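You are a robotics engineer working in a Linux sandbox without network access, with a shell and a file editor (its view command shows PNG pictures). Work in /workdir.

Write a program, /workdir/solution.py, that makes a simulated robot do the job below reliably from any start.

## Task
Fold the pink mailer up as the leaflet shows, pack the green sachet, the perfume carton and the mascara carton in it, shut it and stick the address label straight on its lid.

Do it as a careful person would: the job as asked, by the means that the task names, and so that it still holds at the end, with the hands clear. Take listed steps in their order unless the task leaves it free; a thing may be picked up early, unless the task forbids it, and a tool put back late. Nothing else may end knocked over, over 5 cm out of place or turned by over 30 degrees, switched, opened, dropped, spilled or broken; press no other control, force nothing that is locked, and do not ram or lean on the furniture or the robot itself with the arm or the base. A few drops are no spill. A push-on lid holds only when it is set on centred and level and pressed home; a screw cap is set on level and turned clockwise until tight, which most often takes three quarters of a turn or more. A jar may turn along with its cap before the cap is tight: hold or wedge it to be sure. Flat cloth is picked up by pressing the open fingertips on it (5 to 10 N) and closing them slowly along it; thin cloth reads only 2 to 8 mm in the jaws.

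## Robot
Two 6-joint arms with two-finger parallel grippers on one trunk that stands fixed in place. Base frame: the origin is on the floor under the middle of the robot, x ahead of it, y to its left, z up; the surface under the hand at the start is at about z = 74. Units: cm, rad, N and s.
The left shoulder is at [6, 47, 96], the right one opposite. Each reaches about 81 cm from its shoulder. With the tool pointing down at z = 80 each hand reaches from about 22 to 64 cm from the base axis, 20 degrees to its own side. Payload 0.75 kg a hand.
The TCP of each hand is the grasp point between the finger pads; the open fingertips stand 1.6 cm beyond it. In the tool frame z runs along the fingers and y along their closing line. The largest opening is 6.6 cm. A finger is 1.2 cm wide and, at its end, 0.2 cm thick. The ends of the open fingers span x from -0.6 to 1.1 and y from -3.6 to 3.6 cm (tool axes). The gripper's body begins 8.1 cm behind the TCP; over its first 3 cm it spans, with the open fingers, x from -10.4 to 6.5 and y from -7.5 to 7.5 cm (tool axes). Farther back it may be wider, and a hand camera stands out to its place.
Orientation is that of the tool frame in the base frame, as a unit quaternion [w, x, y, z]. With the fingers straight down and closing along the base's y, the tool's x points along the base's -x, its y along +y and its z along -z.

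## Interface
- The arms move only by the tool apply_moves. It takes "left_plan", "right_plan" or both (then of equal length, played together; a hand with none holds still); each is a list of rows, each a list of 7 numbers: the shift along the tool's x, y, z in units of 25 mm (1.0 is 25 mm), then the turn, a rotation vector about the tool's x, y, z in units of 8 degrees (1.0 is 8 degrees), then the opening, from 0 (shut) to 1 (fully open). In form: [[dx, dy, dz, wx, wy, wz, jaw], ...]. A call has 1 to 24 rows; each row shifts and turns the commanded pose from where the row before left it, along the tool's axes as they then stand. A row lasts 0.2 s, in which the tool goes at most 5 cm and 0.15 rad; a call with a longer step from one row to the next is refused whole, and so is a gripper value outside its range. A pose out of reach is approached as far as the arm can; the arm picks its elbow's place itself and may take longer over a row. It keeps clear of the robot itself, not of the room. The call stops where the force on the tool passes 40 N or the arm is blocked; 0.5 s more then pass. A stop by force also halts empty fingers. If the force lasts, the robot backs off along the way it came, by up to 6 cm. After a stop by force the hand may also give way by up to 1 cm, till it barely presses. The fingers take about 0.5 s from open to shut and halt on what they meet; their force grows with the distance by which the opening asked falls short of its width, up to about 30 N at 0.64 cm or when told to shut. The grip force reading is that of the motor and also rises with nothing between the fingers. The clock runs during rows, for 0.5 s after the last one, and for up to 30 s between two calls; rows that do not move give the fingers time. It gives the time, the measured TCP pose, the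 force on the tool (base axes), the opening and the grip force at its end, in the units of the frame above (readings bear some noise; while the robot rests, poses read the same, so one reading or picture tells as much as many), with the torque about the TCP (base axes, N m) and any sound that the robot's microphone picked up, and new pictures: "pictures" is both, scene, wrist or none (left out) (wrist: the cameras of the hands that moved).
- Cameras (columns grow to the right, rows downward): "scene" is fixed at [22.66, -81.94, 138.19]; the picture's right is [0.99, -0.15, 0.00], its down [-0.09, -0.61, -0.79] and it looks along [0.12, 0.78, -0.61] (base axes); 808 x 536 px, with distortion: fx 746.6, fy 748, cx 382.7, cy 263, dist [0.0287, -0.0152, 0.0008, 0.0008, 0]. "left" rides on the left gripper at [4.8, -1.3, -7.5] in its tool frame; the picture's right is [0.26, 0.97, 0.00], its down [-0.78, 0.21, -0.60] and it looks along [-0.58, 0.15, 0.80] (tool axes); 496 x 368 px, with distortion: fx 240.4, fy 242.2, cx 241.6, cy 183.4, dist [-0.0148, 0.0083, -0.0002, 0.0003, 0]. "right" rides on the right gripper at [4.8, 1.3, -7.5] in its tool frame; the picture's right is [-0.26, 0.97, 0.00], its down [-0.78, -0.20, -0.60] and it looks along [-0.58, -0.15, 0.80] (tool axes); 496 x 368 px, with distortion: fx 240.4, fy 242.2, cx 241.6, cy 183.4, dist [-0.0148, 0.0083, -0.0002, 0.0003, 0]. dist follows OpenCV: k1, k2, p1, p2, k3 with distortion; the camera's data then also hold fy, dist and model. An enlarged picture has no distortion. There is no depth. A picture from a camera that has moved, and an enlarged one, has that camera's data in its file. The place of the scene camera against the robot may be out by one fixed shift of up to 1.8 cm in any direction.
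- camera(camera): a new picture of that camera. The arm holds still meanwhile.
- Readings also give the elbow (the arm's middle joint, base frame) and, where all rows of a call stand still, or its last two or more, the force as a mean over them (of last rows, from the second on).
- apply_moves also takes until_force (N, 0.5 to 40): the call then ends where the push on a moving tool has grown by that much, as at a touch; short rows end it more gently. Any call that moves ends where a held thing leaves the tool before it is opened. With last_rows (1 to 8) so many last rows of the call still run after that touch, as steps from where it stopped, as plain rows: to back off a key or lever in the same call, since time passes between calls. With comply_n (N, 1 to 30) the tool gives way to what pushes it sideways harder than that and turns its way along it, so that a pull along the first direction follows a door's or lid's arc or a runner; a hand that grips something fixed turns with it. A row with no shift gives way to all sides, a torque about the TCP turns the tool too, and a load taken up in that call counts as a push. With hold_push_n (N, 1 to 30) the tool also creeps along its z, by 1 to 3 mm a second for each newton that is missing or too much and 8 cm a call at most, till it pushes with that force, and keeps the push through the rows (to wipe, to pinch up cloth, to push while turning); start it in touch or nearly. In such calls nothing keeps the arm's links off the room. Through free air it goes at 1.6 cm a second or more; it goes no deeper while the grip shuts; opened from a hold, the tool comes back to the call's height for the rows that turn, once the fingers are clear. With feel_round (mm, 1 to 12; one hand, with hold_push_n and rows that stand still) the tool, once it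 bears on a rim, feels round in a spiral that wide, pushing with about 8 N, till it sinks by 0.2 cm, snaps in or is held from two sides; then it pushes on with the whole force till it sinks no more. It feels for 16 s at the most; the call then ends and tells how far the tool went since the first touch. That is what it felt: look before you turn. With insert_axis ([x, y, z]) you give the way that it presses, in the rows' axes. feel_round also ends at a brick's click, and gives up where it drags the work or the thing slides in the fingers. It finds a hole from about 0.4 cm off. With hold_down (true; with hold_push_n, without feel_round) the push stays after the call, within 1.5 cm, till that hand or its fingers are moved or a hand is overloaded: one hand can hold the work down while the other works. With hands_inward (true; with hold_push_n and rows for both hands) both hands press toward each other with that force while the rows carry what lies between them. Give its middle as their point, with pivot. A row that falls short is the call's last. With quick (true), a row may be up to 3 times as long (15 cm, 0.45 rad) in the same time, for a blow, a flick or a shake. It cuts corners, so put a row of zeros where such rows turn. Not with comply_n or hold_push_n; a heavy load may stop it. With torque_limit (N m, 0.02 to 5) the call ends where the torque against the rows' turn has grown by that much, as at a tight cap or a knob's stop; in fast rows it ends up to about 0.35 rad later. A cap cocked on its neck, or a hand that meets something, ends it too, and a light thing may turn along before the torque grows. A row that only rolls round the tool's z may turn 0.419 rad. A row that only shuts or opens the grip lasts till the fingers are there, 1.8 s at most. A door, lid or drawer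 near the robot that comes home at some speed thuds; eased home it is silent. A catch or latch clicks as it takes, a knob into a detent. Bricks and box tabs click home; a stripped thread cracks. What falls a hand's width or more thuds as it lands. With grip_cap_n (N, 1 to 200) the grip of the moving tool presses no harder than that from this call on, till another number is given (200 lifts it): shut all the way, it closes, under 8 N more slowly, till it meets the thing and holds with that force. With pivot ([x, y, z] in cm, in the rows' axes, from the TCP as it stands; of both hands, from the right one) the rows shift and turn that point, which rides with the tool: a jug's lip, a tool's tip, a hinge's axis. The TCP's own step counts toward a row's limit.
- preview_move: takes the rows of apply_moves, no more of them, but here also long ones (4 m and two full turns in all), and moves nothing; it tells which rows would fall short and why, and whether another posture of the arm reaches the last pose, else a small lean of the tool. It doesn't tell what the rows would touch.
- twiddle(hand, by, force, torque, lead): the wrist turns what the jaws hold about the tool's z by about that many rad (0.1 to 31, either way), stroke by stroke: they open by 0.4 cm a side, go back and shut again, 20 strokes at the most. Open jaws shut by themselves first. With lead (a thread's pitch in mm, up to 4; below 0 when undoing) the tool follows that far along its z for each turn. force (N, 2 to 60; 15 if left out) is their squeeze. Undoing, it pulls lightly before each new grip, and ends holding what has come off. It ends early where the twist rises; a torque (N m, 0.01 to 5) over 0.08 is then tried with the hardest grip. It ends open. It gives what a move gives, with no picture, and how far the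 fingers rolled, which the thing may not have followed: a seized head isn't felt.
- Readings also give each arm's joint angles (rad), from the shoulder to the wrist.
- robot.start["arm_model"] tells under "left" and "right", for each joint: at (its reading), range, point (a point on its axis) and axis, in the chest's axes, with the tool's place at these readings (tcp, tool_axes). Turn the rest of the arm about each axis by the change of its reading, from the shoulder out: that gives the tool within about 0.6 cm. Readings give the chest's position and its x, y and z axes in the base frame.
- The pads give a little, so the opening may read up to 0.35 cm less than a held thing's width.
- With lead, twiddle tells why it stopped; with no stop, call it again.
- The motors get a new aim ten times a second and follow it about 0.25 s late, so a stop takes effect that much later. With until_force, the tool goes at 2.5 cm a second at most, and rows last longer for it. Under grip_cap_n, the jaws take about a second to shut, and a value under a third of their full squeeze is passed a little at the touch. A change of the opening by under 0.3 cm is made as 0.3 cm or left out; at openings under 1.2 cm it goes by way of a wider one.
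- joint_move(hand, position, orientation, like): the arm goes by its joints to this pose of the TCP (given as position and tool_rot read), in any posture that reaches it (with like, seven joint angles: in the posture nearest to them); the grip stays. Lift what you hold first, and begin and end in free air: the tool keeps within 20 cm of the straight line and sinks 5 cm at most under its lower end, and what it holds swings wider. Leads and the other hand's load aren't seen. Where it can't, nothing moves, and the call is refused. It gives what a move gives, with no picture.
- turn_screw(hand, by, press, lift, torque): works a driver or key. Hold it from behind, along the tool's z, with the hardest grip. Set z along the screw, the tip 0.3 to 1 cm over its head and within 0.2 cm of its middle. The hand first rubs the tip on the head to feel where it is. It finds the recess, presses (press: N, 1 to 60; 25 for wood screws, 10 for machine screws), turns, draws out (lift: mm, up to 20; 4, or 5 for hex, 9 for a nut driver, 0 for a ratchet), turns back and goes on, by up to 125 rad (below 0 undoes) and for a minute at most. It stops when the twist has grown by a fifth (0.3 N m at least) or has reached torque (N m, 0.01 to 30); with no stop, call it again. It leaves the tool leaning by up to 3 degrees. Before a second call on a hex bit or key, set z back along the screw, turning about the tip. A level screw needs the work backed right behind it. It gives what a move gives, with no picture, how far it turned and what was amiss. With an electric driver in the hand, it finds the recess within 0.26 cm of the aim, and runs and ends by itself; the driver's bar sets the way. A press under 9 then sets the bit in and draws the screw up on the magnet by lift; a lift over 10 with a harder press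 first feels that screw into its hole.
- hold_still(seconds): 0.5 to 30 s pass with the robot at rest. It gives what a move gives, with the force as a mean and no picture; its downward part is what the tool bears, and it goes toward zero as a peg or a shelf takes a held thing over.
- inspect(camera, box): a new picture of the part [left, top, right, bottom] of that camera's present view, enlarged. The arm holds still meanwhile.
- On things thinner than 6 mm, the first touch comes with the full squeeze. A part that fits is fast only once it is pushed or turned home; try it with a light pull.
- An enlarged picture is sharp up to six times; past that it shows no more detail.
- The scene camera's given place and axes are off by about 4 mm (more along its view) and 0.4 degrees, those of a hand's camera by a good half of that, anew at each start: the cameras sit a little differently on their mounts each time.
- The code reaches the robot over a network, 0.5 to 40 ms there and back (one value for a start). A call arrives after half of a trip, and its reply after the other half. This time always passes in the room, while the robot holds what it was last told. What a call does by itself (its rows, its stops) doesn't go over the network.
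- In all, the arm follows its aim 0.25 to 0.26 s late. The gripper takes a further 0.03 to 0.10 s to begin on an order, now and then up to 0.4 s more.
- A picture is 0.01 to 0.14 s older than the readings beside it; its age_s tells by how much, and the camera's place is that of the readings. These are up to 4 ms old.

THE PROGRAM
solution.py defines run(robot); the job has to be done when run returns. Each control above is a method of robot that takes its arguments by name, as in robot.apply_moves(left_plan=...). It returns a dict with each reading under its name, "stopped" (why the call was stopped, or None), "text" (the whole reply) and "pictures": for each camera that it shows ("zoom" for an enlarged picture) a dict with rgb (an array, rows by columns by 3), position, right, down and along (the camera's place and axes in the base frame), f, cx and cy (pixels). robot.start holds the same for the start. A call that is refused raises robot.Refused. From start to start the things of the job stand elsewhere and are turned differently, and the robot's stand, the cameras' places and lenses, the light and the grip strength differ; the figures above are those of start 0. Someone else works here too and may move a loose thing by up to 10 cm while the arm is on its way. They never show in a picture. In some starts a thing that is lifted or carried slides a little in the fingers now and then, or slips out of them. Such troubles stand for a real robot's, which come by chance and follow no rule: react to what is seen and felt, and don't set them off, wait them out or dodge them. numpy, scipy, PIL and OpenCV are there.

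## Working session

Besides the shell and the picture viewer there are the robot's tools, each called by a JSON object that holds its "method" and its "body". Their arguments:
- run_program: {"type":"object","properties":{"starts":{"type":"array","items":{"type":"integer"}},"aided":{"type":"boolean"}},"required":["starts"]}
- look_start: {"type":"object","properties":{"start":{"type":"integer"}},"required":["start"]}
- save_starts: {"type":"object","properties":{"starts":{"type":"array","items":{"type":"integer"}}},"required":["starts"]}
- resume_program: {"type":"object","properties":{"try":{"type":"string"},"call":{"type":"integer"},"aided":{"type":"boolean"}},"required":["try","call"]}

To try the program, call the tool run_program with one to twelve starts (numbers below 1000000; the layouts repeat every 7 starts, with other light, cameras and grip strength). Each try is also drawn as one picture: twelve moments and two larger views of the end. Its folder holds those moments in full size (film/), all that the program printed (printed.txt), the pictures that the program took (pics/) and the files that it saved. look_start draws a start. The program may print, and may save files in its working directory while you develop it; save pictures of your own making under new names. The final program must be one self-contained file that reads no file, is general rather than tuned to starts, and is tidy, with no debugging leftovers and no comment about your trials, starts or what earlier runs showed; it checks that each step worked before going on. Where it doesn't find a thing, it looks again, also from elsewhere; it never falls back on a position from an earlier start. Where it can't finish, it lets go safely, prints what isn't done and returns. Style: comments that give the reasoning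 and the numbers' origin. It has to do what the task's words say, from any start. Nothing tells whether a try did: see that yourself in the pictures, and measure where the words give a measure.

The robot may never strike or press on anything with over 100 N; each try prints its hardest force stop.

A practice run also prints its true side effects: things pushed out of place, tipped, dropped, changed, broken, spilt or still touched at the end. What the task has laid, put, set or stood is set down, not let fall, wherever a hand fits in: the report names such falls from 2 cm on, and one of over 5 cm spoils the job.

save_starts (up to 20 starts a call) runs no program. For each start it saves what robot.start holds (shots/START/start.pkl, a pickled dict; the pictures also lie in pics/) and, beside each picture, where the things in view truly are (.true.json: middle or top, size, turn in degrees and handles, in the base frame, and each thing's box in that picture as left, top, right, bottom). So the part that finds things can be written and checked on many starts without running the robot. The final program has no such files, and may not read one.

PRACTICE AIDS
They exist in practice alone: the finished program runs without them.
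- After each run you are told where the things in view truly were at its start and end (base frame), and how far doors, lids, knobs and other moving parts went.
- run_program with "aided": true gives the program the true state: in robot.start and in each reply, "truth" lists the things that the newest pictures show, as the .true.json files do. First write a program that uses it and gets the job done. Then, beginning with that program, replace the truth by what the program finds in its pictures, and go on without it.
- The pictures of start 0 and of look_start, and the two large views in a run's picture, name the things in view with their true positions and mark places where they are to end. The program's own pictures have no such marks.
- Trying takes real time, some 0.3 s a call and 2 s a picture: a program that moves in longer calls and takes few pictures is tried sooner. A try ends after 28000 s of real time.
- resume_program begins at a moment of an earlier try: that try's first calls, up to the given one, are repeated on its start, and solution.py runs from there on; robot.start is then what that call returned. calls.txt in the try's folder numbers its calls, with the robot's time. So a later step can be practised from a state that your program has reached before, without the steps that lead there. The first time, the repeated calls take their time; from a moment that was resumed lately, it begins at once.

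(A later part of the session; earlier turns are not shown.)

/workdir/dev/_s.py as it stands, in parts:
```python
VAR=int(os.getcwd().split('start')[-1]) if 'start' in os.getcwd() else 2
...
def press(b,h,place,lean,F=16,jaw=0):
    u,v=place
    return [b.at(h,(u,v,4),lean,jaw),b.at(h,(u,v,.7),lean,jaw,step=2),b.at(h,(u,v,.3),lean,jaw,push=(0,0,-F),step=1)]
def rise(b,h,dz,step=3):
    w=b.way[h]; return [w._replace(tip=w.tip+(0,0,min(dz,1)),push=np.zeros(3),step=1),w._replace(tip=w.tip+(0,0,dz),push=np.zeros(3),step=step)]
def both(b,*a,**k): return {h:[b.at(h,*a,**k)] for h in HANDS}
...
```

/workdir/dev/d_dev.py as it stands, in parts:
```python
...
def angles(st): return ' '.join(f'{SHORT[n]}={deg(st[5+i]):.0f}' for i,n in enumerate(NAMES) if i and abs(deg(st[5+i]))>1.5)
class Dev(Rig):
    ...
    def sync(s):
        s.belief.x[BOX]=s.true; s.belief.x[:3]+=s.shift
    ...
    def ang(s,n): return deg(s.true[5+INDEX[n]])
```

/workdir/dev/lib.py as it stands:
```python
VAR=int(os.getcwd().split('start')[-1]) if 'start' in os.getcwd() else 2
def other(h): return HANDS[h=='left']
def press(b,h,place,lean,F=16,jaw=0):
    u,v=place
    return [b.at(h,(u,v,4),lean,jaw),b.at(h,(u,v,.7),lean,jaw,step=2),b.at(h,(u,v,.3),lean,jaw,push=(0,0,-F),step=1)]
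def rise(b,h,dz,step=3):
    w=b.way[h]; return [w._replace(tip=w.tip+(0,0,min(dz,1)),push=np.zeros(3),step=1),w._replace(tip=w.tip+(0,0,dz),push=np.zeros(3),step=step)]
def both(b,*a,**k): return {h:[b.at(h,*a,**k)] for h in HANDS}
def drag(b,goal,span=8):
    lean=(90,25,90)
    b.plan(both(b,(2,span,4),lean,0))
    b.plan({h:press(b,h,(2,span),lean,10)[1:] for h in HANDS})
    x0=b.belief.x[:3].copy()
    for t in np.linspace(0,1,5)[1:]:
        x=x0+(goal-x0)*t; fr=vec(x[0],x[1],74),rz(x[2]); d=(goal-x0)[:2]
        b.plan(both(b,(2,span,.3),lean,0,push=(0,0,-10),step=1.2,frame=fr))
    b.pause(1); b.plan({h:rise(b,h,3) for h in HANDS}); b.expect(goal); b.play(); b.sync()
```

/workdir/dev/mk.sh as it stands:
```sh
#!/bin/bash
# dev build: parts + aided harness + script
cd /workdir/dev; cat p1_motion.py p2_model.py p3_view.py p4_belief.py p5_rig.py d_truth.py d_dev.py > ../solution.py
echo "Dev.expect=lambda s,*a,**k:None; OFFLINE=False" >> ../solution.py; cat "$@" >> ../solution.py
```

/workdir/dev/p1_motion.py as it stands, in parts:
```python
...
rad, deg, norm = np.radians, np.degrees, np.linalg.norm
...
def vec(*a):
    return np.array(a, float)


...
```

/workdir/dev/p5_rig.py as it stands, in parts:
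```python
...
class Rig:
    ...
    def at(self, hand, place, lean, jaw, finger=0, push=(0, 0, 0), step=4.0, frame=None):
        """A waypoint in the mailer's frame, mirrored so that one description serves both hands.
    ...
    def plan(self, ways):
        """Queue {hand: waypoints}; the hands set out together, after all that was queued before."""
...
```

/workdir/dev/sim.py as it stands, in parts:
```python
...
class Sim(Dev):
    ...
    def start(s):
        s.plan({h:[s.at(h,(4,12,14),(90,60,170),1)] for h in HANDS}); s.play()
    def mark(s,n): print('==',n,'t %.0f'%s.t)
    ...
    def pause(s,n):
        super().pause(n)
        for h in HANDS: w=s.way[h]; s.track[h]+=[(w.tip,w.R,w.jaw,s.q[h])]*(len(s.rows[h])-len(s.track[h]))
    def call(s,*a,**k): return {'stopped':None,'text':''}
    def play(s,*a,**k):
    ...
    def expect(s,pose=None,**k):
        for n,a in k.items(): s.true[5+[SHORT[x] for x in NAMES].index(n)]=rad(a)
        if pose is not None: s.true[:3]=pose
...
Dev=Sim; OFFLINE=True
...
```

```bash
cd /workdir/dev
cat >> lib.py <<'EOF'
def pry(b,u,hv,L,stages,W,F=3.5,step=.5):
    b.plan(both(b,(u,hv+L+1,4),W,1,1)); b.play(); b.sync()
    b.plan(both(b,(u,hv+L+1,.4),W,1,1,step=2))
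    b.plan(both(b,(u,hv+L+.6,0.05),W,1,1,push=(0,0,-2),step=1))
    b.plan(both(b,(u,hv+L,0.05),W,1,1,push=(0,-F,-2),step=.3)); b.pause(1)
    for aa in stages:
        for a in rad(aa): b.plan(both(b,(u,hv+L*np.cos(a),L*np.sin(a)),W,1,1,push=(0,-F*np.cos(a)**.5,-F*np.sin(a)),step=step))
        b.play()
    b.plan(both(b,(u,hv+L*np.cos(a)+1.2,L*np.sin(a)+1.5),W,1,1,step=1.5)); b.play('both'); b.sync()
def wall_at(b,h,e,s,v,a,lean,jaw=1,off=.3,**k):
    a=rad(a); return b.at(h,(e*(5.66+s*np.cos(a)+off*np.sin(a)),v,.15+s*np.sin(a)-off*np.cos(a)),lean,jaw,1,**k)
I=np.interp
EOF
cat > e4.py <<'EOF'
def creep(b):
    pry(b,8.5,8.98,5.24,((6,12,20,30,40,50),),(90,20,90))
    h='left';o='right'; u,hv,r=8.3,8.98,3.8; W=(90,45,90)
    def arc(a,off=.25,step=1.3,lean=W):
        a=rad(a); return b.at(h,(u,hv+r*np.cos(a)+off*np.sin(a),.15+r*np.sin(a)-off*np.cos(a)),lean,1,1,step=step)
    b.plan({h:[b.at(h,(u,hv+8,7),W,1,1),b.at(h,(u,hv+6.5,1),W,1,1)],o:[b.way[o]._replace(tip=b.way[o].tip+(0,0,3))]+press(b,o,(7.5,3),(90,40,90),14)}); b.play()
    b.plan({h:[arc(15)]})
    for hold in(0,2,6,20):
        b.plan({h:[arc(a) for a in(35,60,85)]}); b.play()
        if hold: b.call('hold_still',seconds=hold); print('held',hold,angles(b.true))
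        b.plan({h:[arc(a,step=3) for a in(60,25)]}); b.play()
    b.mark('crept')
    V=(90,20,90)
    b.plan({h:[b.at(h,(u,hv+8,3),W,1,1),b.at(h,(u,hv+7,8),V,0),b.at(h,(u,hv-1,7),V,0),b.at(h,(u,hv-.3,4),V,0)]}); b.play()
    def back(a,step=1.3):
        a=rad(a); return b.at(h,(u,hv+r*np.cos(a)-.3*np.sin(a),.15+r*np.sin(a)+.2*np.cos(a)),(90,I(a,(0,1),(10,-10)),90),0,step=step)
    for low in (35,15,0):
        b.plan({h:[back(a) for a in np.linspace(75,low,4)]}); b.play(); b.plan({h:[back(a,3) for a in (45,80)]}); b.play()
def front(b):
    h='left';o='right'; v=3; L=6.24; W=(0,14,90); H=(90,35,90); F=3.5
    b.plan({h:[b.at(h,(-4,8,10),(45,14,90),1),b.at(h,(-12.9,v,4),W,1,1)],o:[b.at(o,(4,-v,5),H,0)]}); b.play('both'); b.sync()
    b.plan({h:[b.at(h,(-12.9,v,.4),W,1,1,step=2),b.at(h,(-12.5,v,.05),W,1,1,push=(0,0,-2),step=1)],o:press(b,o,(4,-v),H,14)[1:]})
    b.plan({h:[b.at(h,(-11.9,v,.05),W,1,1,push=(F,0,-2),step=.3)],o:[b.at(o,(4,-v,.3),H,0,push=(-F+2,0,-14))]}); b.pause(1); b.play()
    for aa in((5,10,20),(30,40),(50,58)):
        for a in rad(aa): b.plan({h:[b.at(h,(-5.66-L*np.cos(a),v,L*np.sin(a)),W,1,1,push=(F*np.cos(a)**.5,0,-F*np.sin(a)),step=.5)]})
        b.play()
    b.plan({h:[b.at(h,(-11.5,v,6),W,1,1,step=1.5)],o:rise(b,o,2)}); b.expect(F=26); b.play('both'); b.sync(); b.mark('front1')
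    r=max(b.ang('front'),20); v=4; W=(0,16,90)
    b.plan({h:[b.at(h,(-5.66-L*np.cos(rad(r))-1,v,4.5),W,1,1),b.at(h,(-5.66-L*np.cos(rad(r))-.6,v,L*np.sin(rad(r))-1.7),W,1,1,step=2)],o:[b.at(o,(3,6,2.5),H,0)]+press(b,o,(3,6),H,14)[1:]}); b.play()
    for aa in((r,r+15),(60,75)):
        for a in rad(aa): b.plan({h:[b.at(h,(-5.66-(L-.2)*np.cos(a)+.45,v,L*np.sin(a)-1.7),W,1,1,step=1)]})
        b.expect(F=aa[-1]); b.play()
    def go(aa,step=1):
        for a in aa: b.plan({h:[wall_at(b,h,-1,4.5,v,a,W,jaw=I(a,(115,150),(1,.3)),off=.2,step=step)]})
    for aa in((90,105),(120,135),(150,160),(170,)):
        go(aa); b.expect(F=aa[-1]); b.play('both' if aa[-1]==170 else None)
    go((150,120,90,70),3); b.expect(F=85); b.play('both'); b.mark('front2')
def back(b):
    h='left';o='right'; H=(90,50,90)
    pry(b,18.4,8.18,5.37,((6,12,20),(30,40)),(85,25,90)); b.mark('wings'); b.expect(Lw=20,Rw=20)
    u=14.6; s=u-5.66; lean=lambda a:(90,I(a,(0,40),(56,64)),90-.9*a)
    b.plan({h:[b.at(h,(u,16,4),lean(0),1,1),b.at(h,(u,14,.5),lean(0),1,1,step=2),b.at(h,(u,9.7,.1),lean(0),1,1,step=1.2)],o:[b.way[o]._replace(tip=b.way[o].tip+(0,0,3))]+press(b,o,(-3,5),H,14)}); b.play()
    for aa in((8,16,25),(40,55),(70,80)):
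        b.plan({h:[wall_at(b,h,1,s,9.7,a,lean(a),off=0,step=1.5) for a in aa]}); b.expect(B=aa[-1]); b.play()
    b.plan({h:[wall_at(b,h,1,s,9.7,a,lean(a),off=0,step=3) for a in (55,22)]+[wall_at(b,h,1,s,16,22,lean(22),off=0,step=3)]}); b.expect(B=33); b.play('both'); b.sync(); b.mark('back1')
    r=max(b.ang('back'),25); lean=lambda a:(I(a,(30,90),(100,92)),I(a,(30,100),(68,62)),90-min(a,105))
    b.plan({h:[wall_at(b,h,1,4.6,16,r,lean(r),off=1),wall_at(b,h,1,4.6,7.3,r,lean(r),off=1,step=1.5)]}); b.play()
    def go(aa,step=1):
        for a in aa: b.plan({h:[wall_at(b,h,1,4.6,7.3,a,lean(a),off=I(a,(100,160),(.2,.55)),step=step)]})
    for aa in((r+10,60,75),(90,105),(120,130)):
        go(aa); b.expect(B=aa[-1]); b.play()
    b.plan({o:[rise(b,o,1)[0],b.at(o,(-3,17,4),H,0)]}); b.play('both')
    for aa in((140,150),(160,)):
        go(aa); b.expect(B=aa[-1]); b.play('both' if aa[-1]==160 else None)
    go((140,120,90,70),2); b.expect(B=80); b.play('both'); b.mark('back2')
def run(robot):
    b=Dev(robot); b.start(); b.mark('cal')
    {2:creep,9:front,16:back}[int(os.environ.get('V',VAR))](b)
EOF
cat lib.py e4.py > _s.py; for v in 2 9 16; do V=$v python sim.py _s.py 37,-1.5,5; done; ./mk.sh _s.py
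```

```text
start:24 rows 14 
== cal t 3
pry:19 rows 12 
pry:25 rows 17 
pry:26 rows 2 
creep:35 rows 9 
creep:38 rows 9 
creep:40 rows 2 
creep:38 rows 5 
held 2 
creep:40 rows 2 
creep:38 rows 5 
held 6 
creep:40 rows 2 
creep:38 rows 5 
held 20 
creep:40 rows 2 
== crept t 24
creep:43 rows 10 
creep:47 rows 7 
creep:47 rows 2 
creep:47 rows 7 
creep:47 rows 3 
creep:47 rows 7 
creep:47 rows 4 
start:24 rows 14 
== cal t 3
front:50 rows 15 [l q46 -0.0@14]
front:52 rows 8 [l q46 -0.1@2] [l rail-stand -0.0@2]
front:55 rows 6 [l q46 -0.0@0] [l rail-stand 0.6@0]
front:55 rows 6 [l q46 0.0@0]
front:55 rows 5 [l q46 0.2@0]
front:56 rows 3 [l q46 0.1@2]
== front1 t 15
front:58 rows 6 [l q46 -0.2@2] [l rail-stand 0.3@2]
front:61 rows 4 [l q46 -0.1@0] [l fin-F -0.0@3]
front:61 rows 5 [l q46 0.1@0] [l fin-F 0.1@4]
front:65 rows 3 [l q46 0.3@0]
front:65 rows 2 [l q46 0.4@1]
front:65 rows 3 [l q46 0.4@2]
front:65 rows 1 [l q46 0.4@0]
front:66 rows 4 [l q46 0.2@3]
== front2 t 25
start:24 rows 14 
== cal t 3
pry:19 rows 11 
pry:25 rows 12 
pry:25 rows 4 [r reach 0.7@3]
pry:26 rows 2 
== wings t 11
back:71 rows 12 [l fin-table 0.8@11] [r qdot 0.7@2] [r rail-table 0.4@11] [l fin-Lw -0.2@11]
back:73 rows 4 [r rail-table 0.4@0] [l fin-Lw 0.1@3]
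back:73 rows 4 [r rail-table 0.4@0] [l fin-Lw 0.7@3]
back:73 rows 4 [r rail-table 0.4@0] [r brkt-Rw 0.1@3]
back:74 rows 10 [r rail-table 0.4@0]
== back1 t 20
back:76 rows 9 [l motor-feeder 0.1@2] [r rail-table 0.4@0] [l rail-Lw 0.7@8] [l fin-B 0.5@8] [l fin-Lid 0.8@8] [l fin-Lbe -0.4@8] [l fin-Lw 0.8@8]
back:80 rows 7 [r rail-table 0.4@0] [l rail-Lw 0.3@6] [l fin-B 0.1@6] [l fin-Lid 0.4@6] [l fin-Lbe 0.0@6] [l fin-Lw 0.3@6] [r brkt-Rw 0.0@6]
back:80 rows 4 [l q46 0.4@3] [r rail-table 0.4@0] [l rail-Lw 0.8@3] [l fin-B 0.6@3] [l fin-Lid 0.6@3] [l fin-Lbe 0.6@3] [l fin-Lw 0.6@3] [r rail-Rw 0.3@3] [r motor-Rw -0.0@3]
back:80 rows 3 [l q46 0.2@2] [r rail-table 0.4@0] [l fin-Lbe 0.7@2] [l fin-Lw 0.5@2] [r rail-Lid -0.8@2] [r rail-Flap 0.6@2] [r rail-Rw -1.5@2] [r motor-Rw -1.1@2] [r fin-Lid 0.5@2] [r fin-Rw -0.8@2]
back:81 rows 6 [l q46 0.2@0] [r rail-cartons -0.2@4] [l fin-Lbe 0.7@5] [l fin-Lw 0.5@5]
back:83 rows 2 [l q46 0.1@1] [l cube-table 0.5@1] [r rail-cartons 0.4@0] [l fin-Lbe 0.7@1] [l fin-Lw -0.5@1]
back:83 rows 1 [l q46 -0.0@0] [l cube-table -0.1@0] [l fin-Lbe 0.7@0] [l fin-Lw -0.7@0] [r rail-cartons 0.4@0]
back:84 rows 7 [l q46 0.2@0] [r rail-cartons 0.4@0] [l rail-Lw 0.3@6] [l fin-Lbe 0.7@6]
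== back2 t 32
```

```bash
cd /workdir/dev; python - <<'EOF'
import pickle
s=pickle.load(open('/workdir/shots/2/start.pkl','rb'))
for h in ('left','right'):
    m=s['arm_model'][h]
    print(h,[j['range'] for j in (m['joints'] if isinstance(m,dict) else m)])
EOF
python - <<'EOF'
import re
s=open('/workdir/dev/e4.py').read()
s=s.replace("h='left';o='right'; H=(90,50,90)","h='left';o='right'; H=(15,35,90)")
s=s.replace("press(b,o,(-3,5),H,14)","[b.at(o,(5,8,8),(60,10,90),0),b.at(o,(0,5,8),(15,15,90),0)]+press(b,o,(-4.3,4),H,14)")
s=s.replace("I(a,(30,100),(68,62)),90-min(a,105))","I(a,(30,100,140),(66,64,55)),90-min(a,90))")
s=s.replace("(120,130))","(115,123))").replace("b.at(o,(-3,17,4),H,0)","b.at(o,(-6,5,2),H,0),b.at(o,(-6,18,6),(15,25,90),0)")
open('/workdir/dev/e4.py','w').write(s)
EOF
cat lib.py e4.py > _s.py; for v in 16; do V=$v python sim.py _s.py 37,-1.5,5; done
```

```text
start:24 rows 14 
== cal t 3
pry:19 rows 11 
pry:25 rows 12 
pry:25 rows 4 [r reach 0.7@3]
pry:26 rows 2 
== wings t 11
back:71 rows 19 [l fin-table 0.8@12] [r q46 -1.3@18] [r qdot -0.4@14] [l fin-Lw -0.2@18]
back:73 rows 4 [r q46 -1.3@0] [l fin-Lw 0.1@3]
back:73 rows 4 [r q46 -1.3@0] [l fin-Lw 0.7@3]
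back:73 rows 4 [r q46 -1.3@0]
back:74 rows 10 [r q46 -1.3@0]
== back1 t 22
back:76 rows 9 [l motor-feeder 0.6@2] [r q46 -1.3@0] [l rail-Lw 0.6@8] [l fin-B 0.5@8] [l fin-Lid 0.7@8] [l fin-Lbe -0.4@8] [l fin-Lw 0.7@8]
back:80 rows 7 [r q46 -1.3@0] [l rail-Lw 0.4@6] [l fin-B 0.1@6] [l fin-Lid 0.4@6] [l fin-Lbe 0.0@6] [l fin-Lw 0.3@6]
back:80 rows 4 [r q46 -1.3@0] [l rail-Lw 0.5@3] [l fin-B 0.5@3] [l fin-Lbe 0.4@3]
back:80 rows 2 [r q46 -1.3@0] [l rail-Lw 0.5@1] [l fin-B 0.7@1] [l fin-Lbe 0.5@1] [l fin-Lw -0.1@1] [r rail-Lid 0.1@1] [r rail-Flap 0.2@1] [r rail-Rw 0.3@1]
back:81 rows 7 [r q46 -1.3@2] [l rail-Lw 0.5@6] [l fin-B 0.7@6] [l fin-Lbe 0.5@6] [l fin-Lw -0.1@6]
back:83 rows 3 [r q46 0.7@0] [l fin-Lbe 0.8@2] [l fin-Lw -0.8@2]
back:83 rows 1 [l fin-Lid 0.1@0] [l fin-Lw -0.6@0] [r q46 0.7@0]
back:84 rows 7 [r q46 0.7@0] [l rail-Lw 0.3@6] [l fin-Lbe 0.7@6]
== back2 t 34Traceback (most recent call last):
  File "<stdin>", line 5, in <module>
KeyError: 'joints'
```

```bash
cd /workdir/dev; python - <<'EOF'
import pickle
s=pickle.load(open('/workdir/shots/2/start.pkl','rb'))
print(str(s['arm_model']['left'])[:1500])
EOF
```

```text
{'at': [0.96936, 0.59463, 0.0, 0.90426, 0.00052, 1.66784, 0.96429], 'range': [[-3.05433, 3.05433], [-1.81514, 1.22173], [0.0, 0.0], [0.03491, 3.10669], [-3.05433, 3.05433], [-1.8326, 2.19911], [-3.05433, 3.05433]], 'point': [[6.0, 47.0, -4.81], [6.0, 47.0, 0.0], [6.0, 47.0, 0.0], [18.3, 29.08, 21.51], [29.59, 12.63, 22.95], [35.23, 4.4, 23.67], [35.08, 4.62, 13.2]], 'axis': [[0.0, 0.0, -1.0], [0.8245, 0.5659, 0.0], [0.0, 0.0, 0.0], [0.8245, 0.5659, 0.0], [-0.5644, 0.8224, -0.0718], [0.8245, 0.5658, -0.0005], [0.0147, -0.0205, 0.9997]], 'slides': [False, False, False, False, False, False, False], 'tcp': [34.95, 4.81, 3.7], 'tool_axes': [[-0.9999,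 0.0041, 0.014], [0.0044, 0.9998, 0.0205], [-0.0139, 0.0205, -0.9997]]}
```

```bash
cd /workdir/dev; python - <<'EOF'
s=open('/workdir/dev/e4.py').read()
s=s.replace("H=(15,35,90)","H=(10,38,-90)").replace("b.at(o,(5,8,8),(60,10,90),0),b.at(o,(0,5,8),(15,15,90),0)","b.at(o,(5,8,8),(40,10,0),0),b.at(o,(0,5,8),(10,15,-90),0)").replace("(15,25,90),0)","(10,25,-90),0)")
a,b=s.split("def front(b):"); b,c=b.split("def back(b):")
b=b.replace("W=(0,14,90)","W=(0,12,-90)").replace("W=(0,16,90)","W=(0,13,-90)").replace("(45,14,90)","(45,10,0)").replace(",W,1,1",",W,1,-1").replace("off=.2,step=step","off=.2,step=step,finger=-1")
open('/workdir/dev/e4.py','w').write(a+"def front(b):"+b+"def back(b):"+c)
s=open('/workdir/dev/lib.py').read()
s=s.replace("jaw=1,off=.3,**k","jaw=1,off=.3,finger=1,**k").replace("lean,jaw,1,**k)\nI=","lean,jaw,finger,**k)\nI=")
open('/workdir/dev/lib.py','w').write(s)
EOF
cat lib.py e4.py > _s.py; for v in 9 16; do V=$v python sim.py _s.py 37,-1.5,5; done
```

```text
start:24 rows 14 
== cal t 3
front:50 rows 26 
front:52 rows 8 [l rail-stand 0.4@2]
front:55 rows 6 
front:55 rows 6 
front:55 rows 5 
front:56 rows 3 
== front1 t 18
front:58 rows 6 
front:61 rows 4 [l fin-F -0.1@3]
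front:61 rows 5 [l fin-F -0.0@4]
front:65 rows 3 
front:65 rows 2 
front:65 rows 3 
front:65 rows 1 
front:66 rows 4 
== front2 t 27
start:24 rows 14 
== cal t 3
pry:19 rows 11 
pry:25 rows 12 
pry:25 rows 4 [r reach 0.7@3]
pry:26 rows 2 
== wings t 11
back:71 rows 24 [l fin-table 0.8@12] [r qdot 0.4@18] [l fin-Lw -0.2@23]
back:73 rows 4 [l fin-Lw 0.1@3]
back:73 rows 4 [l fin-Lw 0.7@3]
back:73 rows 4 
back:74 rows 10 
== back1 t 23
back:76 rows 9 [l motor-feeder 0.6@2] [l rail-Lw 0.6@8] [l fin-B 0.5@8] [l fin-Lid 0.7@8] [l fin-Lbe -0.4@8] [l fin-Lw 0.7@8]
back:80 rows 7 [l rail-Lw 0.4@6] [l fin-B 0.1@6] [l fin-Lid 0.4@6] [l fin-Lbe 0.0@6] [l fin-Lw 0.3@6]
back:80 rows 4 [l rail-Lw 0.5@3] [l fin-B 0.5@3] [l fin-Lbe 0.4@3]
back:80 rows 2 [l rail-Lw 0.5@1] [l fin-B 0.7@1] [l fin-Lbe 0.5@1] [l fin-Lw -0.1@1]
back:81 rows 7 [r rail-stand 0.8@2] [l rail-Lw 0.5@6] [l fin-B 0.7@6] [l fin-Lbe 0.5@6] [l fin-Lw -0.1@6]
back:83 rows 3 [l fin-Lbe 0.8@2] [l fin-Lw -0.8@2]
back:83 rows 1 [l fin-Lid 0.1@0] [l fin-Lw -0.6@0]
back:84 rows 7 [l rail-Lw 0.3@6] [l fin-Lbe 0.7@6]
== back2 t 35
```

```bash
cd /workdir/dev; ./mk.sh _s.py
```

```text
(no output)
```

{"method": "run_program", "body": {"starts": [2,9,16], "aided": true}}

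```text
start 2: the program ran to its end; ended at 69 s after 24 calls; force stops 0; side effects: swap box back is still touched; picture: runs/020_start2/film.png
truly, at the start (base frame, cm): pink mailer middle [37.0, -1.5, 74.1], turned -85.0 degrees; green sachet middle [46.6, -34.2, 78.4], turned -90.0 degrees; pink mailer inside top [37.4, -1.5, 74.3], turned -85.0 degrees; perfume carton middle [39.1, -34.2, 77.2], turned -87.0 degrees; mascara carton middle [31.6, -34.2, 77.2], turned -81.0 degrees; address label middle [38.8, 37.5, 81.5], turned -105.0 degrees; pink mailer left outer wall middle [35.8, 10.9, 74.1], turned to -0.0 degrees (shut 90.0, open 0.0); pink mailer left front ear middle [27.3, 9.2, 74.1], turned to -0.0 degrees (shut 90.0, open 0.0); pink mailer front wall middle [28.2, -2.3, 74.1], turned to 0.0 degrees (shut 90.0, open 0.0); pink mailer left wall top middle [35.5, 14.4, 74.1], turned to 0.0 degrees (shut 90.0, open 0.0); pink mailer left back ear middle [44.6, 10.7, 74.1], turned to 0.0 degrees (shut 90.0, open 0.0); pink mailer back wall middle [45.7, -0.7, 74.1], turned to -0.0 degrees (shut 90.0, open 0.0); pink mailer left inner wall middle [35.2, 17.8, 74.1], turned to 0.0 degrees (shut 90.0, open 0.0); pink mailer right outer wall middle [38.1, -14.0, 74.1], turned to -0.0 degrees (shut 90.0, open 0.0); pink mailer right front ear middle [29.4, -13.7, 74.1], turned to -0.0 degrees (shut 90.0, open 0.0); pink mailer left lid wing middle [53.4, 10.5, 74.1], turned to 0.0 degrees (shut 90.0, open 0.0)
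truly, at the end (base frame, cm): pink mailer middle [37.0, -1.6, 74.2], turned -85.0 degrees; green sachet middle [46.6, -34.2, 78.4], turned -90.0 degrees; pink mailer inside top [37.4, -1.5, 74.3], turned -85.0 degrees; perfume carton middle [39.1, -34.2, 77.2], turned -87.0 degrees; mascara carton middle [31.6, -34.2, 77.2], turned -81.0 degrees; address label middle [38.8, 37.5, 81.5], turned -105.0 degrees; pink mailer back wall middle [45.8, -0.8, 74.1], turned to 0.1 degrees (shut 90.0, open 0.0); pink mailer left back ear middle [44.7, 10.4, 75.1], turned to 21.4 degrees (shut 90.0, open 0.0); pink mailer right back ear middle [46.6, -12.1, 75.2], turned to 23.9 degrees (shut 90.0, open 0.0); pink mailer lid middle [54.4, -0.1, 74.1], turned to 0.0 degrees (shut 90.0, open 0.0); pink mailer left outer wall middle [36.0, 10.9, 74.2], turned to 0.0 degrees (shut 90.0, open 0.0); pink mailer left lid wing middle [53.6, 10.4, 74.2], turned to 0.0 degrees (shut 90.0, open 0.0); pink mailer right outer wall middle [38.1, -14.0, 74.2], turned to 0.1 degrees (shut 90.0, open 0.0); pink mailer right lid wing middle [55.3, -10.6, 74.2], turned to 0.1 degrees (shut 90.0, open 0.0); pink mailer left wall top middle [35.7, 14.4, 74.2], turned to -0.0 degrees (shut 90.0, open 0.0); pink mailer right wall top middle [38.4, -17.5, 74.2], turned to 0.0 degrees (shut 90.0, open 0.0)
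truly, parts that move: pink mailer left outer wall turns from 90 (shut) to 0 (open) degrees: -0 at the start, -0 to -0 on the way, 0 at the end; pink mailer left front ear turns from 90 (shut) to 0 (open) degrees: -0 at the start, -0 to -0 on the way, -0 at the end; pink mailer front wall turns from 90 (shut) to 0 (open) degrees: 0 at the start, 0 to 0 on the way, 0 at the end; pink mailer left wall top turns from 90 (shut) to 0 (open) degrees: 0 at the start, 0 to 0 on the way, -0 at the end; pink mailer left back ear turns from 90 (shut) to 0 (open) degrees: 0 at the start, 0 to 88.8 on the way, 21.4 at the end; pink mailer back wall turns from 90 (shut) to 0 (open) degrees: -0 at the start, -0 to 0.2 on the way, 0.1 at the end; pink mailer left inner wall turns from 90 (shut) to 0 (open) degrees: 0 at the start, 0 to 0 on the way, -0 at the end; pink mailer right outer wall turns from 90 (shut) to 0 (open) degrees: -0 at the start, -0 to 0.1 on the way, 0.1 at the end
1 2.9 l 4.0 13.1 16.0 F 6 -6 -1 w6.6; r 3.9 13.0 16.0 F -7 4 -0 w6.6;  | 37.0 -1.5 5.1
2 6.2 l 4.0 11.9 14.2 F 2 -1 2 w6.6; r 4.0 12.0 13.9 F 0 -2 3 w6.6;  | 37.0 -1.5 5.1
shift [0.43 0.42 0.01]
== mark cal call 2 t 6.2
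3 9.5 l 8.4 11.9 5.4 F -4 6 1 w6.6; r 8.5 12.1 5.2 F -7 5 1 w6.6;  | 37.0 -1.5 5.1
4 13.6 l 8.2 8.9 5.5 F -2 7 2 w6.6; r 8.5 9.0 5.4 F 0 6 1 w6.6; Lbe=54 Rbe=55 | 37.0 -1.6 4.9
5 14.7 l 8.2 10.4 6.6 F 7 -7 -3 w6.6; r 8.4 10.6 6.3 F 9 -4 -4 w6.6; Lbe=23 Rbe=24 | 37.0 -1.6 4.8
6 17.1 l 8.2 12.9 3.5 F -4 4 3 w6.6; r 7.3 3.3 0.2 F -6 2 25 w0.0; Lbe=23 Rbe=24 | 37.0 -1.6 4.8
7 19.4 l 8.3 7.3 6.3 F -6 5 0 w6.6; Lbe=84 Rbe=24 | 37.0 -1.6 4.8
8 20.3 l 8.1 9.9 4.2 F 2 -1 2 w6.6; Lbe=40 Rbe=24 | 37.0 -1.6 4.8
9 21.8 l 8.3 7.2 6.4 F -6 6 2 w6.6; Lbe=85 Rbe=24 | 37.0 -1.6 4.8
held 2 Lbe=86 Rbe=24
11 25.2 l 8.1 9.9 4.2 F 2 -1 3 w6.6; Lbe=46 Rbe=24 | 37.0 -1.6 4.8
12 26.8 l 8.4 7.3 6.4 F -5 5 2 w6.6; Lbe=85 Rbe=24 | 37.0 -1.6 4.8
held 6 Lbe=87 Rbe=24
14 34.3 l 8.1 9.9 4.1 F 0 -1 3 w6.6; Lbe=49 Rbe=24 | 37.0 -1.6 4.8
15 35.9 l 8.4 7.2 6.5 F -6 6 3 w6.6; Lbe=86 Rbe=24 | 37.0 -1.6 4.8
held 20 Lbe=89 Rbe=24
17 57.5 l 8.1 10.1 3.9 F 3 -2 2 w6.6; Lbe=51 Rbe=24 | 37.0 -1.6 4.7
== mark crept call 17 t 57.5
18 60.1 l 8.2 8.5 4.2 F 0 -0 3 w0.0; Lbe=51 Rbe=24 | 37.0 -1.6 4.7
19 62.2 l 8.1 11.7 2.4 F 8 -8 -3 w0.0; Lbe=38 Rbe=24 | 37.0 -1.6 4.7
20 63.2 l 8.0 9.0 4.0 F -8 11 1 w0.0; Lbe=41 Rbe=24 | 37.0 -1.6 4.7
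21 65.1 l 8.2 12.2 1.4 F 7 -7 -3 w0.0; Lbe=20 Rbe=24 | 37.0 -1.6 4.7
22 66.2 l 8.1 9.0 4.0 F -7 10 1 w0.0; Lbe=38 Rbe=24 | 37.0 -1.6 4.7
23 68.1 l 8.1 12.5 0.5 F 6 -6 -4 w0.0; Lbe=4 Rbe=24 | 37.0 -1.6 4.7
24 69.4 l 8.1 9.0 4.0 F -7 10 2 w0.0; Lbe=21 Rbe=24 | 37.0 -1.6 4.7

start 9: the program ran to its end; ended at 31 s after 17 calls; force stops 0; side effects: swap box is still touched; picture: runs/020_start9/film.png
truly, at the start (base frame, cm): pink mailer middle [37.0, -1.5, 74.1], turned -85.0 degrees; green sachet middle [46.6, -34.2, 78.4], turned -90.0 degrees; pink mailer inside top [37.4, -1.5, 74.3], turned -85.0 degrees; perfume carton middle [39.1, -34.2, 77.2], turned -87.0 degrees; mascara carton middle [31.6, -34.2, 77.2], turned -81.0 degrees; address label middle [38.8, 37.5, 81.5], turned -105.0 degrees; pink mailer left outer wall middle [35.8, 10.9, 74.1], turned to -0.0 degrees (shut 90.0, open 0.0); pink mailer left front ear middle [27.3, 9.2, 74.1], turned to -0.0 degrees (shut 90.0, open 0.0); pink mailer left wall top middle [35.5, 14.4, 74.1], turned to 0.0 degrees (shut 90.0, open 0.0); pink mailer front wall middle [28.2, -2.3, 74.1], turned to 0.0 degrees (shut 90.0, open 0.0); pink mailer left back ear middle [44.6, 10.7, 74.1], turned to 0.0 degrees (shut 90.0, open 0.0); pink mailer right inner wall middle [38.7, -20.9, 74.1], turned to 0.0 degrees (shut 90.0, open 0.0); pink mailer right wall top middle [38.4, -17.4, 74.1], turned to 0.0 degrees (shut 90.0, open 0.0); pink mailer back wall middle [45.7, -0.7, 74.1], turned to -0.0 degrees (shut 90.0, open 0.0); pink mailer left inner wall middle [35.2, 17.8, 74.1], turned to 0.0 degrees (shut 90.0, open 0.0); pink mailer right outer wall middle [38.1, -14.0, 74.1], turned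 to -0.0 degrees (shut 90.0, open 0.0)
truly, at the end (base frame, cm): pink mailer middle [37.1, -1.5, 74.1], turned -85.0 degrees; green sachet middle [46.6, -34.2, 78.4], turned -90.0 degrees; pink mailer inside top [37.5, -1.5, 74.3], turned -85.0 degrees; perfume carton middle [39.1, -34.2, 77.2], turned -87.0 degrees; mascara carton middle [31.6, -34.2, 77.2], turned -81.0 degrees; address label middle [38.8, 37.5, 81.5], turned -105.0 degrees; pink mailer right outer wall middle [38.2, -14.0, 74.1], turned to 0.0 degrees (shut 90.0, open 0.0); pink mailer right back ear middle [46.8, -12.2, 74.1], turned to 0.0 degrees (shut 90.0, open 0.0); pink mailer front wall middle [28.4, -2.3, 74.2], turned to 0.1 degrees (shut 90.0, open 0.0); pink mailer back wall middle [45.9, -0.7, 74.1], turned to 0.0 degrees (shut 90.0, open 0.0); pink mailer right wall top middle [38.5, -17.4, 74.2], turned to -0.0 degrees (shut 90.0, open 0.0); pink mailer left front ear middle [27.5, 9.2, 74.2], turned to 0.0 degrees (shut 90.0, open 0.0); pink mailer left outer wall middle [36.1, 10.9, 74.2], turned to 0.2 degrees (shut 90.0, open 0.0); pink mailer right inner wall middle [38.8, -20.9, 74.2], turned to 0.0 degrees (shut 90.0, open 0.0); pink mailer right front ear middle [29.5, -13.7, 74.2], turned to 0.0 degrees (shut 90.0, open 0.0); pink mailer right lid wing middle [55.5, -10.5, 74.2], turned to 0.0 degrees (shut 90.0, open 0.0)
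truly, parts that move: pink mailer left outer wall turns from 90 (shut) to 0 (open) degrees: -0 at the start, -0 to 0.4 on the way, 0.2 at the end; pink mailer left front ear turns from 90 (shut) to 0 (open) degrees: -0 at the start, -0 to -0 on the way, 0 at the end; pink mailer left wall top turns from 90 (shut) to 0 (open) degrees: 0 at the start, 0 to 0 on the way, -0 at the end; pink mailer front wall turns from 90 (shut) to 0 (open) degrees: 0 at the start, 0 to 13.3 on the way, 0.1 at the end; pink mailer left back ear turns from 90 (shut) to 0 (open) degrees: 0 at the start, 0 to 0 on the way, 0 at the end; pink mailer right inner wall turns from 90 (shut) to 0 (open) degrees: 0 at the start, 0 to 0 on the way, 0 at the end; pink mailer right wall top turns from 90 (shut) to 0 (open) degrees: 0 at the start, 0 to 0 on the way, -0 at the end; pink mailer back wall turns from 90 (shut) to 0 (open) degrees: -0 at the start, -0 to 0.1 on the way, 0 at the end
1 2.5 l 4.0 13.2 16.0 F 6 -7 -1 w6.6; r 4.0 12.8 16.0 F -7 3 0 w6.6;  | 37.0 -1.5 5.1
2 5.8 l 3.9 11.9 14.3 F 1 0 2 w6.6; r 3.9 11.9 13.9 F 1 -1 3 w6.6;  | 37.0 -1.5 5.1
shift [0.61 0.36 0.01]
== mark cal call 2 t 5.8
3 11.3 l -8.0 4.5 6.6 F -2 8 2 w6.6; r 4.1 -3.0 5.1 F -6 6 3 w0.0;  | 37.0 -1.5 5.1
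4 12.4 l -9.6 3.3 4.8 F -3 7 2 w6.6;  | 37.0 -1.5 5.1
5 14.6 l -8.4 3.3 0.8 F -10 10 4 w6.6; r 4.1 -2.7 0.3 F 1 0 21 w0.0;  | 37.2 -1.5 5.2
6 16.3 l -8.2 3.3 2.3 F -7 -2 -6 w6.6; F=13 | 37.3 -1.5 5.1
7 18.1 l -4.8 4.0 4.6 F -1 1 -4 w6.6;  | 37.3 -1.5 4.9
8 19.6 l -3.8 4.1 5.6 F -0 0 -4 w6.6;  | 37.3 -1.5 4.9
9 20.9 l -8.3 3.2 6.6 F 2 -9 -3 w6.6; r 3.7 -3.0 1.9 F 5 -5 -5 w0.0;  | 37.1 -1.5 4.9
== mark front1 call 9 t 20.9
10 22.7 l -8.7 4.1 1.2 F -0 0 3 w6.6; r 3.0 6.5 0.2 F -3 0 22 w0.0;  | 37.1 -1.5 4.9
11 24.0 l -6.9 4.1 2.6 F -1 1 -4 w6.6;  | 37.1 -1.5 4.9
12 25.5 l -3.6 4.3 5.1 F -3 4 -2 w6.6;  | 37.1 -1.5 4.9
13 26.6 l -1.5 4.1 5.5 F -4 9 1 w6.6;  | 37.1 -1.5 4.9
14 27.6 l -0.4 4.1 4.2 F -2 2 2 w4.0;  | 37.1 -1.5 4.9
15 28.8 l -0.4 4.1 2.3 F -3 5 1 w2.0;  | 37.1 -1.5 4.9
16 29.7 l -0.2 4.0 1.6 F -6 9 2 w2.0;  | 37.1 -1.5 4.9
17 31.3 l -4.1 4.1 4.9 F 4 -10 -3 w6.6;  | 37.1 -1.5 4.9
== mark front2 call 17 t 31.3

start 16: the program ran to its end; ended at 41 s after 20 calls; force stops 0; side effects: none; picture: runs/020_start16/film.png
truly, at the start (base frame, cm): pink mailer middle [37.0, -1.5, 74.1], turned -85.0 degrees; green sachet middle [46.6, -34.2, 78.4], turned -90.0 degrees; pink mailer inside top [37.4, -1.5, 74.3], turned -85.0 degrees; perfume carton middle [39.1, -34.2, 77.2], turned -87.0 degrees; mascara carton middle [31.6, -34.2, 77.2], turned -81.0 degrees; address label middle [38.8, 37.5, 81.5], turned -105.0 degrees; sample block middle [38.6, -34.2, 75.2], turned -90.0 degrees; pink mailer front wall middle [28.2, -2.3, 74.1], turned to 0.0 degrees (shut 90.0, open 0.0); pink mailer left front ear middle [27.3, 9.2, 74.1], turned to -0.0 degrees (shut 90.0, open 0.0); pink mailer right inner wall middle [38.7, -20.9, 74.1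], turned to 0.0 degrees (shut 90.0, open 0.0); pink mailer left outer wall middle [35.8, 10.9, 74.1], turned to -0.0 degrees (shut 90.0, open 0.0); pink mailer right wall top middle [38.4, -17.4, 74.1], turned to 0.0 degrees (shut 90.0, open 0.0); pink mailer left wall top middle [35.5, 14.4, 74.1], turned to 0.0 degrees (shut 90.0, open 0.0); pink mailer right front ear middle [29.4, -13.7, 74.1], turned to -0.0 degrees (shut 90.0, open 0.0); pink mailer left inner wall middle [35.2, 17.8, 74.1], turned to 0.0 degrees (shut 90.0, open 0.0); pink mailer back wall middle [45.7, -0.7, 74.1], turned to -0.0 degrees (shut 90.0, open 0.0)
truly, at the end (base frame, cm): pink mailer middle [37.4, -2.8, 74.2], turned -90.0 degrees; green sachet middle [46.6, -34.2, 78.4], turned -90.0 degrees; pink mailer inside top [37.8, -2.8, 74.3], turned -90.0 degrees; perfume carton middle [39.1, -34.2, 77.2], turned -87.0 degrees; mascara carton middle [31.6, -34.2, 77.2], turned -81.0 degrees; address label middle [38.8, 37.5, 81.5], turned -105.0 degrees; pink mailer left back ear middle [46.1, 8.7, 74.2], turned to 0.0 degrees (shut 90.0, open 0.0); pink mailer left outer wall middle [37.5, 9.7, 74.2], turned to 0.0 degrees (shut 90.0, open 0.0); pink mailer right inner wall middle [37.2, -22.2, 74.2], turned to -0.0 degrees (shut 90.0, open 0.0); pink mailer right wall top middle [37.3, -18.7, 74.2], turned to -0.0 degrees (shut 90.0, open 0.0); pink mailer right front ear middle [28.6, -14.2, 74.2], turned to 0.0 degrees (shut 90.0, open 0.0); pink mailer left wall top middle [37.5, 13.2, 74.2], turned to 0.0 degrees (shut 90.0, open 0.0); pink mailer back wall middle [46.2, -2.8, 74.2], turned to -0.0 degrees (shut 90.0, open 0.0); pink mailer right outer wall middle [37.3, -15.3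, 74.2], turned to 0.0 degrees (shut 90.0, open 0.0); pink mailer left inner wall middle [37.5, 16.7, 74.2], turned to 0.0 degrees (shut 90.0, open 0.0); pink mailer left lid wing middle [54.9, 7.6, 74.3], turned to 2.5 degrees (shut 90.0, open 0.0)
truly, parts that move: pink mailer front wall turns from 90 (shut) to 0 (open) degrees: 0 at the start, 0 to 0 on the way, 0 at the end; pink mailer left front ear turns from 90 (shut) to 0 (open) degrees: -0 at the start, -0 to -0 on the way, 0 at the end; pink mailer right inner wall turns from 90 (shut) to 0 (open) degrees: 0 at the start, 0 to 0 on the way, -0 at the end; pink mailer left outer wall turns from 90 (shut) to 0 (open) degrees: -0 at the start, -0 to -0 on the way, 0 at the end; pink mailer right wall top turns from 90 (shut) to 0 (open) degrees: 0 at the start, 0 to 0 on the way, -0 at the end; pink mailer left wall top turns from 90 (shut) to 0 (open) degrees: 0 at the start, 0 to 0 on the way, 0 at the end; pink mailer right front ear turns from 90 (shut) to 0 (open) degrees: -0 at the start, -0 to -0 on the way, 0 at the end; pink mailer left inner wall turns from 90 (shut) to 0 (open) degrees: 0 at the start, 0 to 0 on the way, 0 at the end
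1 2.9 l 3.9 13.1 16.1 F 1 -2 3 w6.6; r 4.2 13.1 16.0 F -6 4 -0 w6.6;  | 37.0 -1.5 5.1
2 6.3 l 3.9 11.9 14.0 F 1 -1 3 w6.6; r 3.9 12.0 13.9 F 1 -0 2 w6.6;  | 37.0 -1.5 5.1
shift [0.67 0.44 0.  ]
== mark cal call 2 t 6.3
3 9.8 l 18.5 11.4 5.4 F -4 2 3 w6.6; r 18.8 11.6 5.1 F -12 5 1 w6.6;  | 37.0 -1.5 5.1
4 12.7 l 18.2 10.5 2.2 F -1 9 -4 w6.6; r 18.7 10.6 2.5 F 6 6 -4 w6.6; Lw=10 Rw=13 | 36.9 -1.9 5.3
5 14.2 l 16.4 7.2 4.5 F -2 1 -4 w6.6; r 16.7 6.2 4.3 F -7 3 -1 w6.6; Lw=3 Rw=4 | 37.0 -2.0 4.7
6 15.3 l 18.3 10.5 5.7 F 11 -7 -2 w6.6; r 18.7 10.8 5.7 F 13 -6 -3 w6.6; Lw=3 Rw=4 | 37.0 -2.0 4.6
== mark wings call 6 t 15.3
7 20.8 l 14.4 7.5 2.8 F -6 4 3 w6.6; r -4.4 4.2 0.2 F -0 -2 5 w0.0; Lw=2 Rw=4 | 37.4 -2.6 -0.5
8 21.5 r -4.4 4.2 0.2 F 2 -0 14 w0.0; Lw=2 Rw=4 | 37.4 -2.6 -0.5
9 22.9 l 12.0 8.0 6.4 F 7 -4 -5 w6.6; Lw=2 Rw=4 | 37.4 -2.6 -0.6
10 24.2 l 8.1 8.7 9.3 F 7 -3 -4 w6.6; Lw=2 Rw=4 | 37.4 -2.6 -0.6
11 25.5 l 3.9 9.2 9.9 F 6 -3 -4 w6.6; Lw=2 Rw=4 | 37.4 -2.6 -0.5
12 28.2 l 12.5 14.2 6.1 F 7 -3 -4 w6.6; Lw=2 Rw=4 | 37.4 -2.6 -0.5
== mark back1 call 12 t 28.2
13 30.6 l 8.7 5.9 4.3 F -7 4 4 w6.6; Lw=2 Rw=4 | 37.4 -2.6 -0.6
14 32.7 l 3.7 7.0 5.4 F 7 -4 -5 w6.6; Lw=2 Rw=4 | 37.4 -2.6 -0.5
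15 34.0 l 1.5 7.3 4.8 F 5 -3 -5 w6.6; Lw=2 Rw=4 | 37.4 -2.6 -0.5
16 35.0 l 0.0 7.3 4.4 F 5 -3 -5 w6.6; Lw=2 Rw=4 | 37.4 -2.6 -0.5
17 37.2 r -5.8 18.2 6.3 F 3 -5 -4 w0.0; Lw=2 Rw=4 | 37.4 -2.8 -0.4
18 38.3 l -1.5 7.3 3.2 F 2 -1 0 w6.6; Lw=2 Rw=4 | 37.4 -2.8 -0.4
19 39.2 l -1.8 7.4 2.5 F 2 -2 2 w6.6; Lw=2 Rw=4 | 37.4 -2.8 -0.4
20 41.4 l 4.0 6.9 5.7 F -7 3 2 w6.6; Lw=2 Rw=4 | 37.4 -2.8 -0.4
== mark back2 call 20 t 41.4
```

```bash
cd /workdir/dev
python - <<'EOF'
s=open('/workdir/dev/lib.py').read()
s=s.replace("def pry(b,u,hv,L,stages,W,F=3.5,step=.5):","def pry(b,u,hv,L,stages,W,F=3.5,G=7,step=.5):")
s=s.replace("push=(0,-F*np.cos(a)**.5,-F*np.sin(a)),step=step))","push=I(deg(a),(0,3,10),(F,F,G))*vec(0,-np.cos(a)**.5,-np.sin(a)),step=step))")
open('/workdir/dev/lib.py','w').write(s)
s=open('/workdir/dev/e4.py').read()
s=s.replace("pry(b,18.4,8.18,5.37,((6,12,20),(30,40)),(85,25,90))","pry(b,18.4,8.18,5.37,((3,6,9,12,16,20),(30,40)),(85,25,90),4,{16:7,23:10}.get(VAR,7))")
s=s.replace("for aa in((5,10,20),(30,40),(50,58)):","for aa in((2,4,6,9,12,16,20),(30,40),(50,58)):")
s=s.replace("for a in rad(aa): b.plan({h:[b.at(h,(-5.66-L*np.cos(a),v,L*np.sin(a)),W,1,-1,push=(F*np.cos(a)**.5,0,-F*np.sin(a)),step=.5)]})",
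"""for a in rad(aa):
            f=I(deg(a),(0,8),(F,{9:8,2:12}.get(VAR,8)))*vec(np.cos(a)**.5,0,-np.sin(a))
            b.plan({h:[b.at(h,(-5.66-L*np.cos(a),v,L*np.sin(a)),W,1,-1,push=f,step=.5)],o:[b.at(o,(4,-v,.3),H,0,push=(-f[0]+2,0,-18))]})""")
s=s.replace("H=(90,35,90); F=3.5","H=(90,35,90); F=5")
s=s.replace("{2:creep,9:front,16:back}","{2:front,9:front,16:back,23:back}")
s=s.replace("b.mark('front1')\n","b.mark('front1')\n    if not OFFLINE and b.ang('front')<12: return\n").replace("b.expect(Lw=20,Rw=20)\n","b.expect(Lw=20,Rw=20)\n    if not OFFLINE and b.ang('left wing')<10: return\n")
open('/workdir/dev/e4.py','w').write(s)
EOF
cat lib.py e4.py > _s.py; for v in 9; do V=$v python sim.py _s.py 37,-1.5,5; done; ./mk.sh _s.py
```

```text
start:24 rows 14 
== cal t 3
front:50 rows 26 
front:52 rows 8 [l rail-stand 0.4@2]
front:57 rows 7 
front:57 rows 6 
front:57 rows 5 
front:58 rows 4 
== front1 t 18
front:61 rows 6 
front:64 rows 4 [l fin-F -0.1@3]
front:64 rows 5 [l fin-F -0.0@4]
front:68 rows 3 
front:68 rows 2 
front:68 rows 3 
front:68 rows 1 
front:69 rows 4 
== front2 t 28
```

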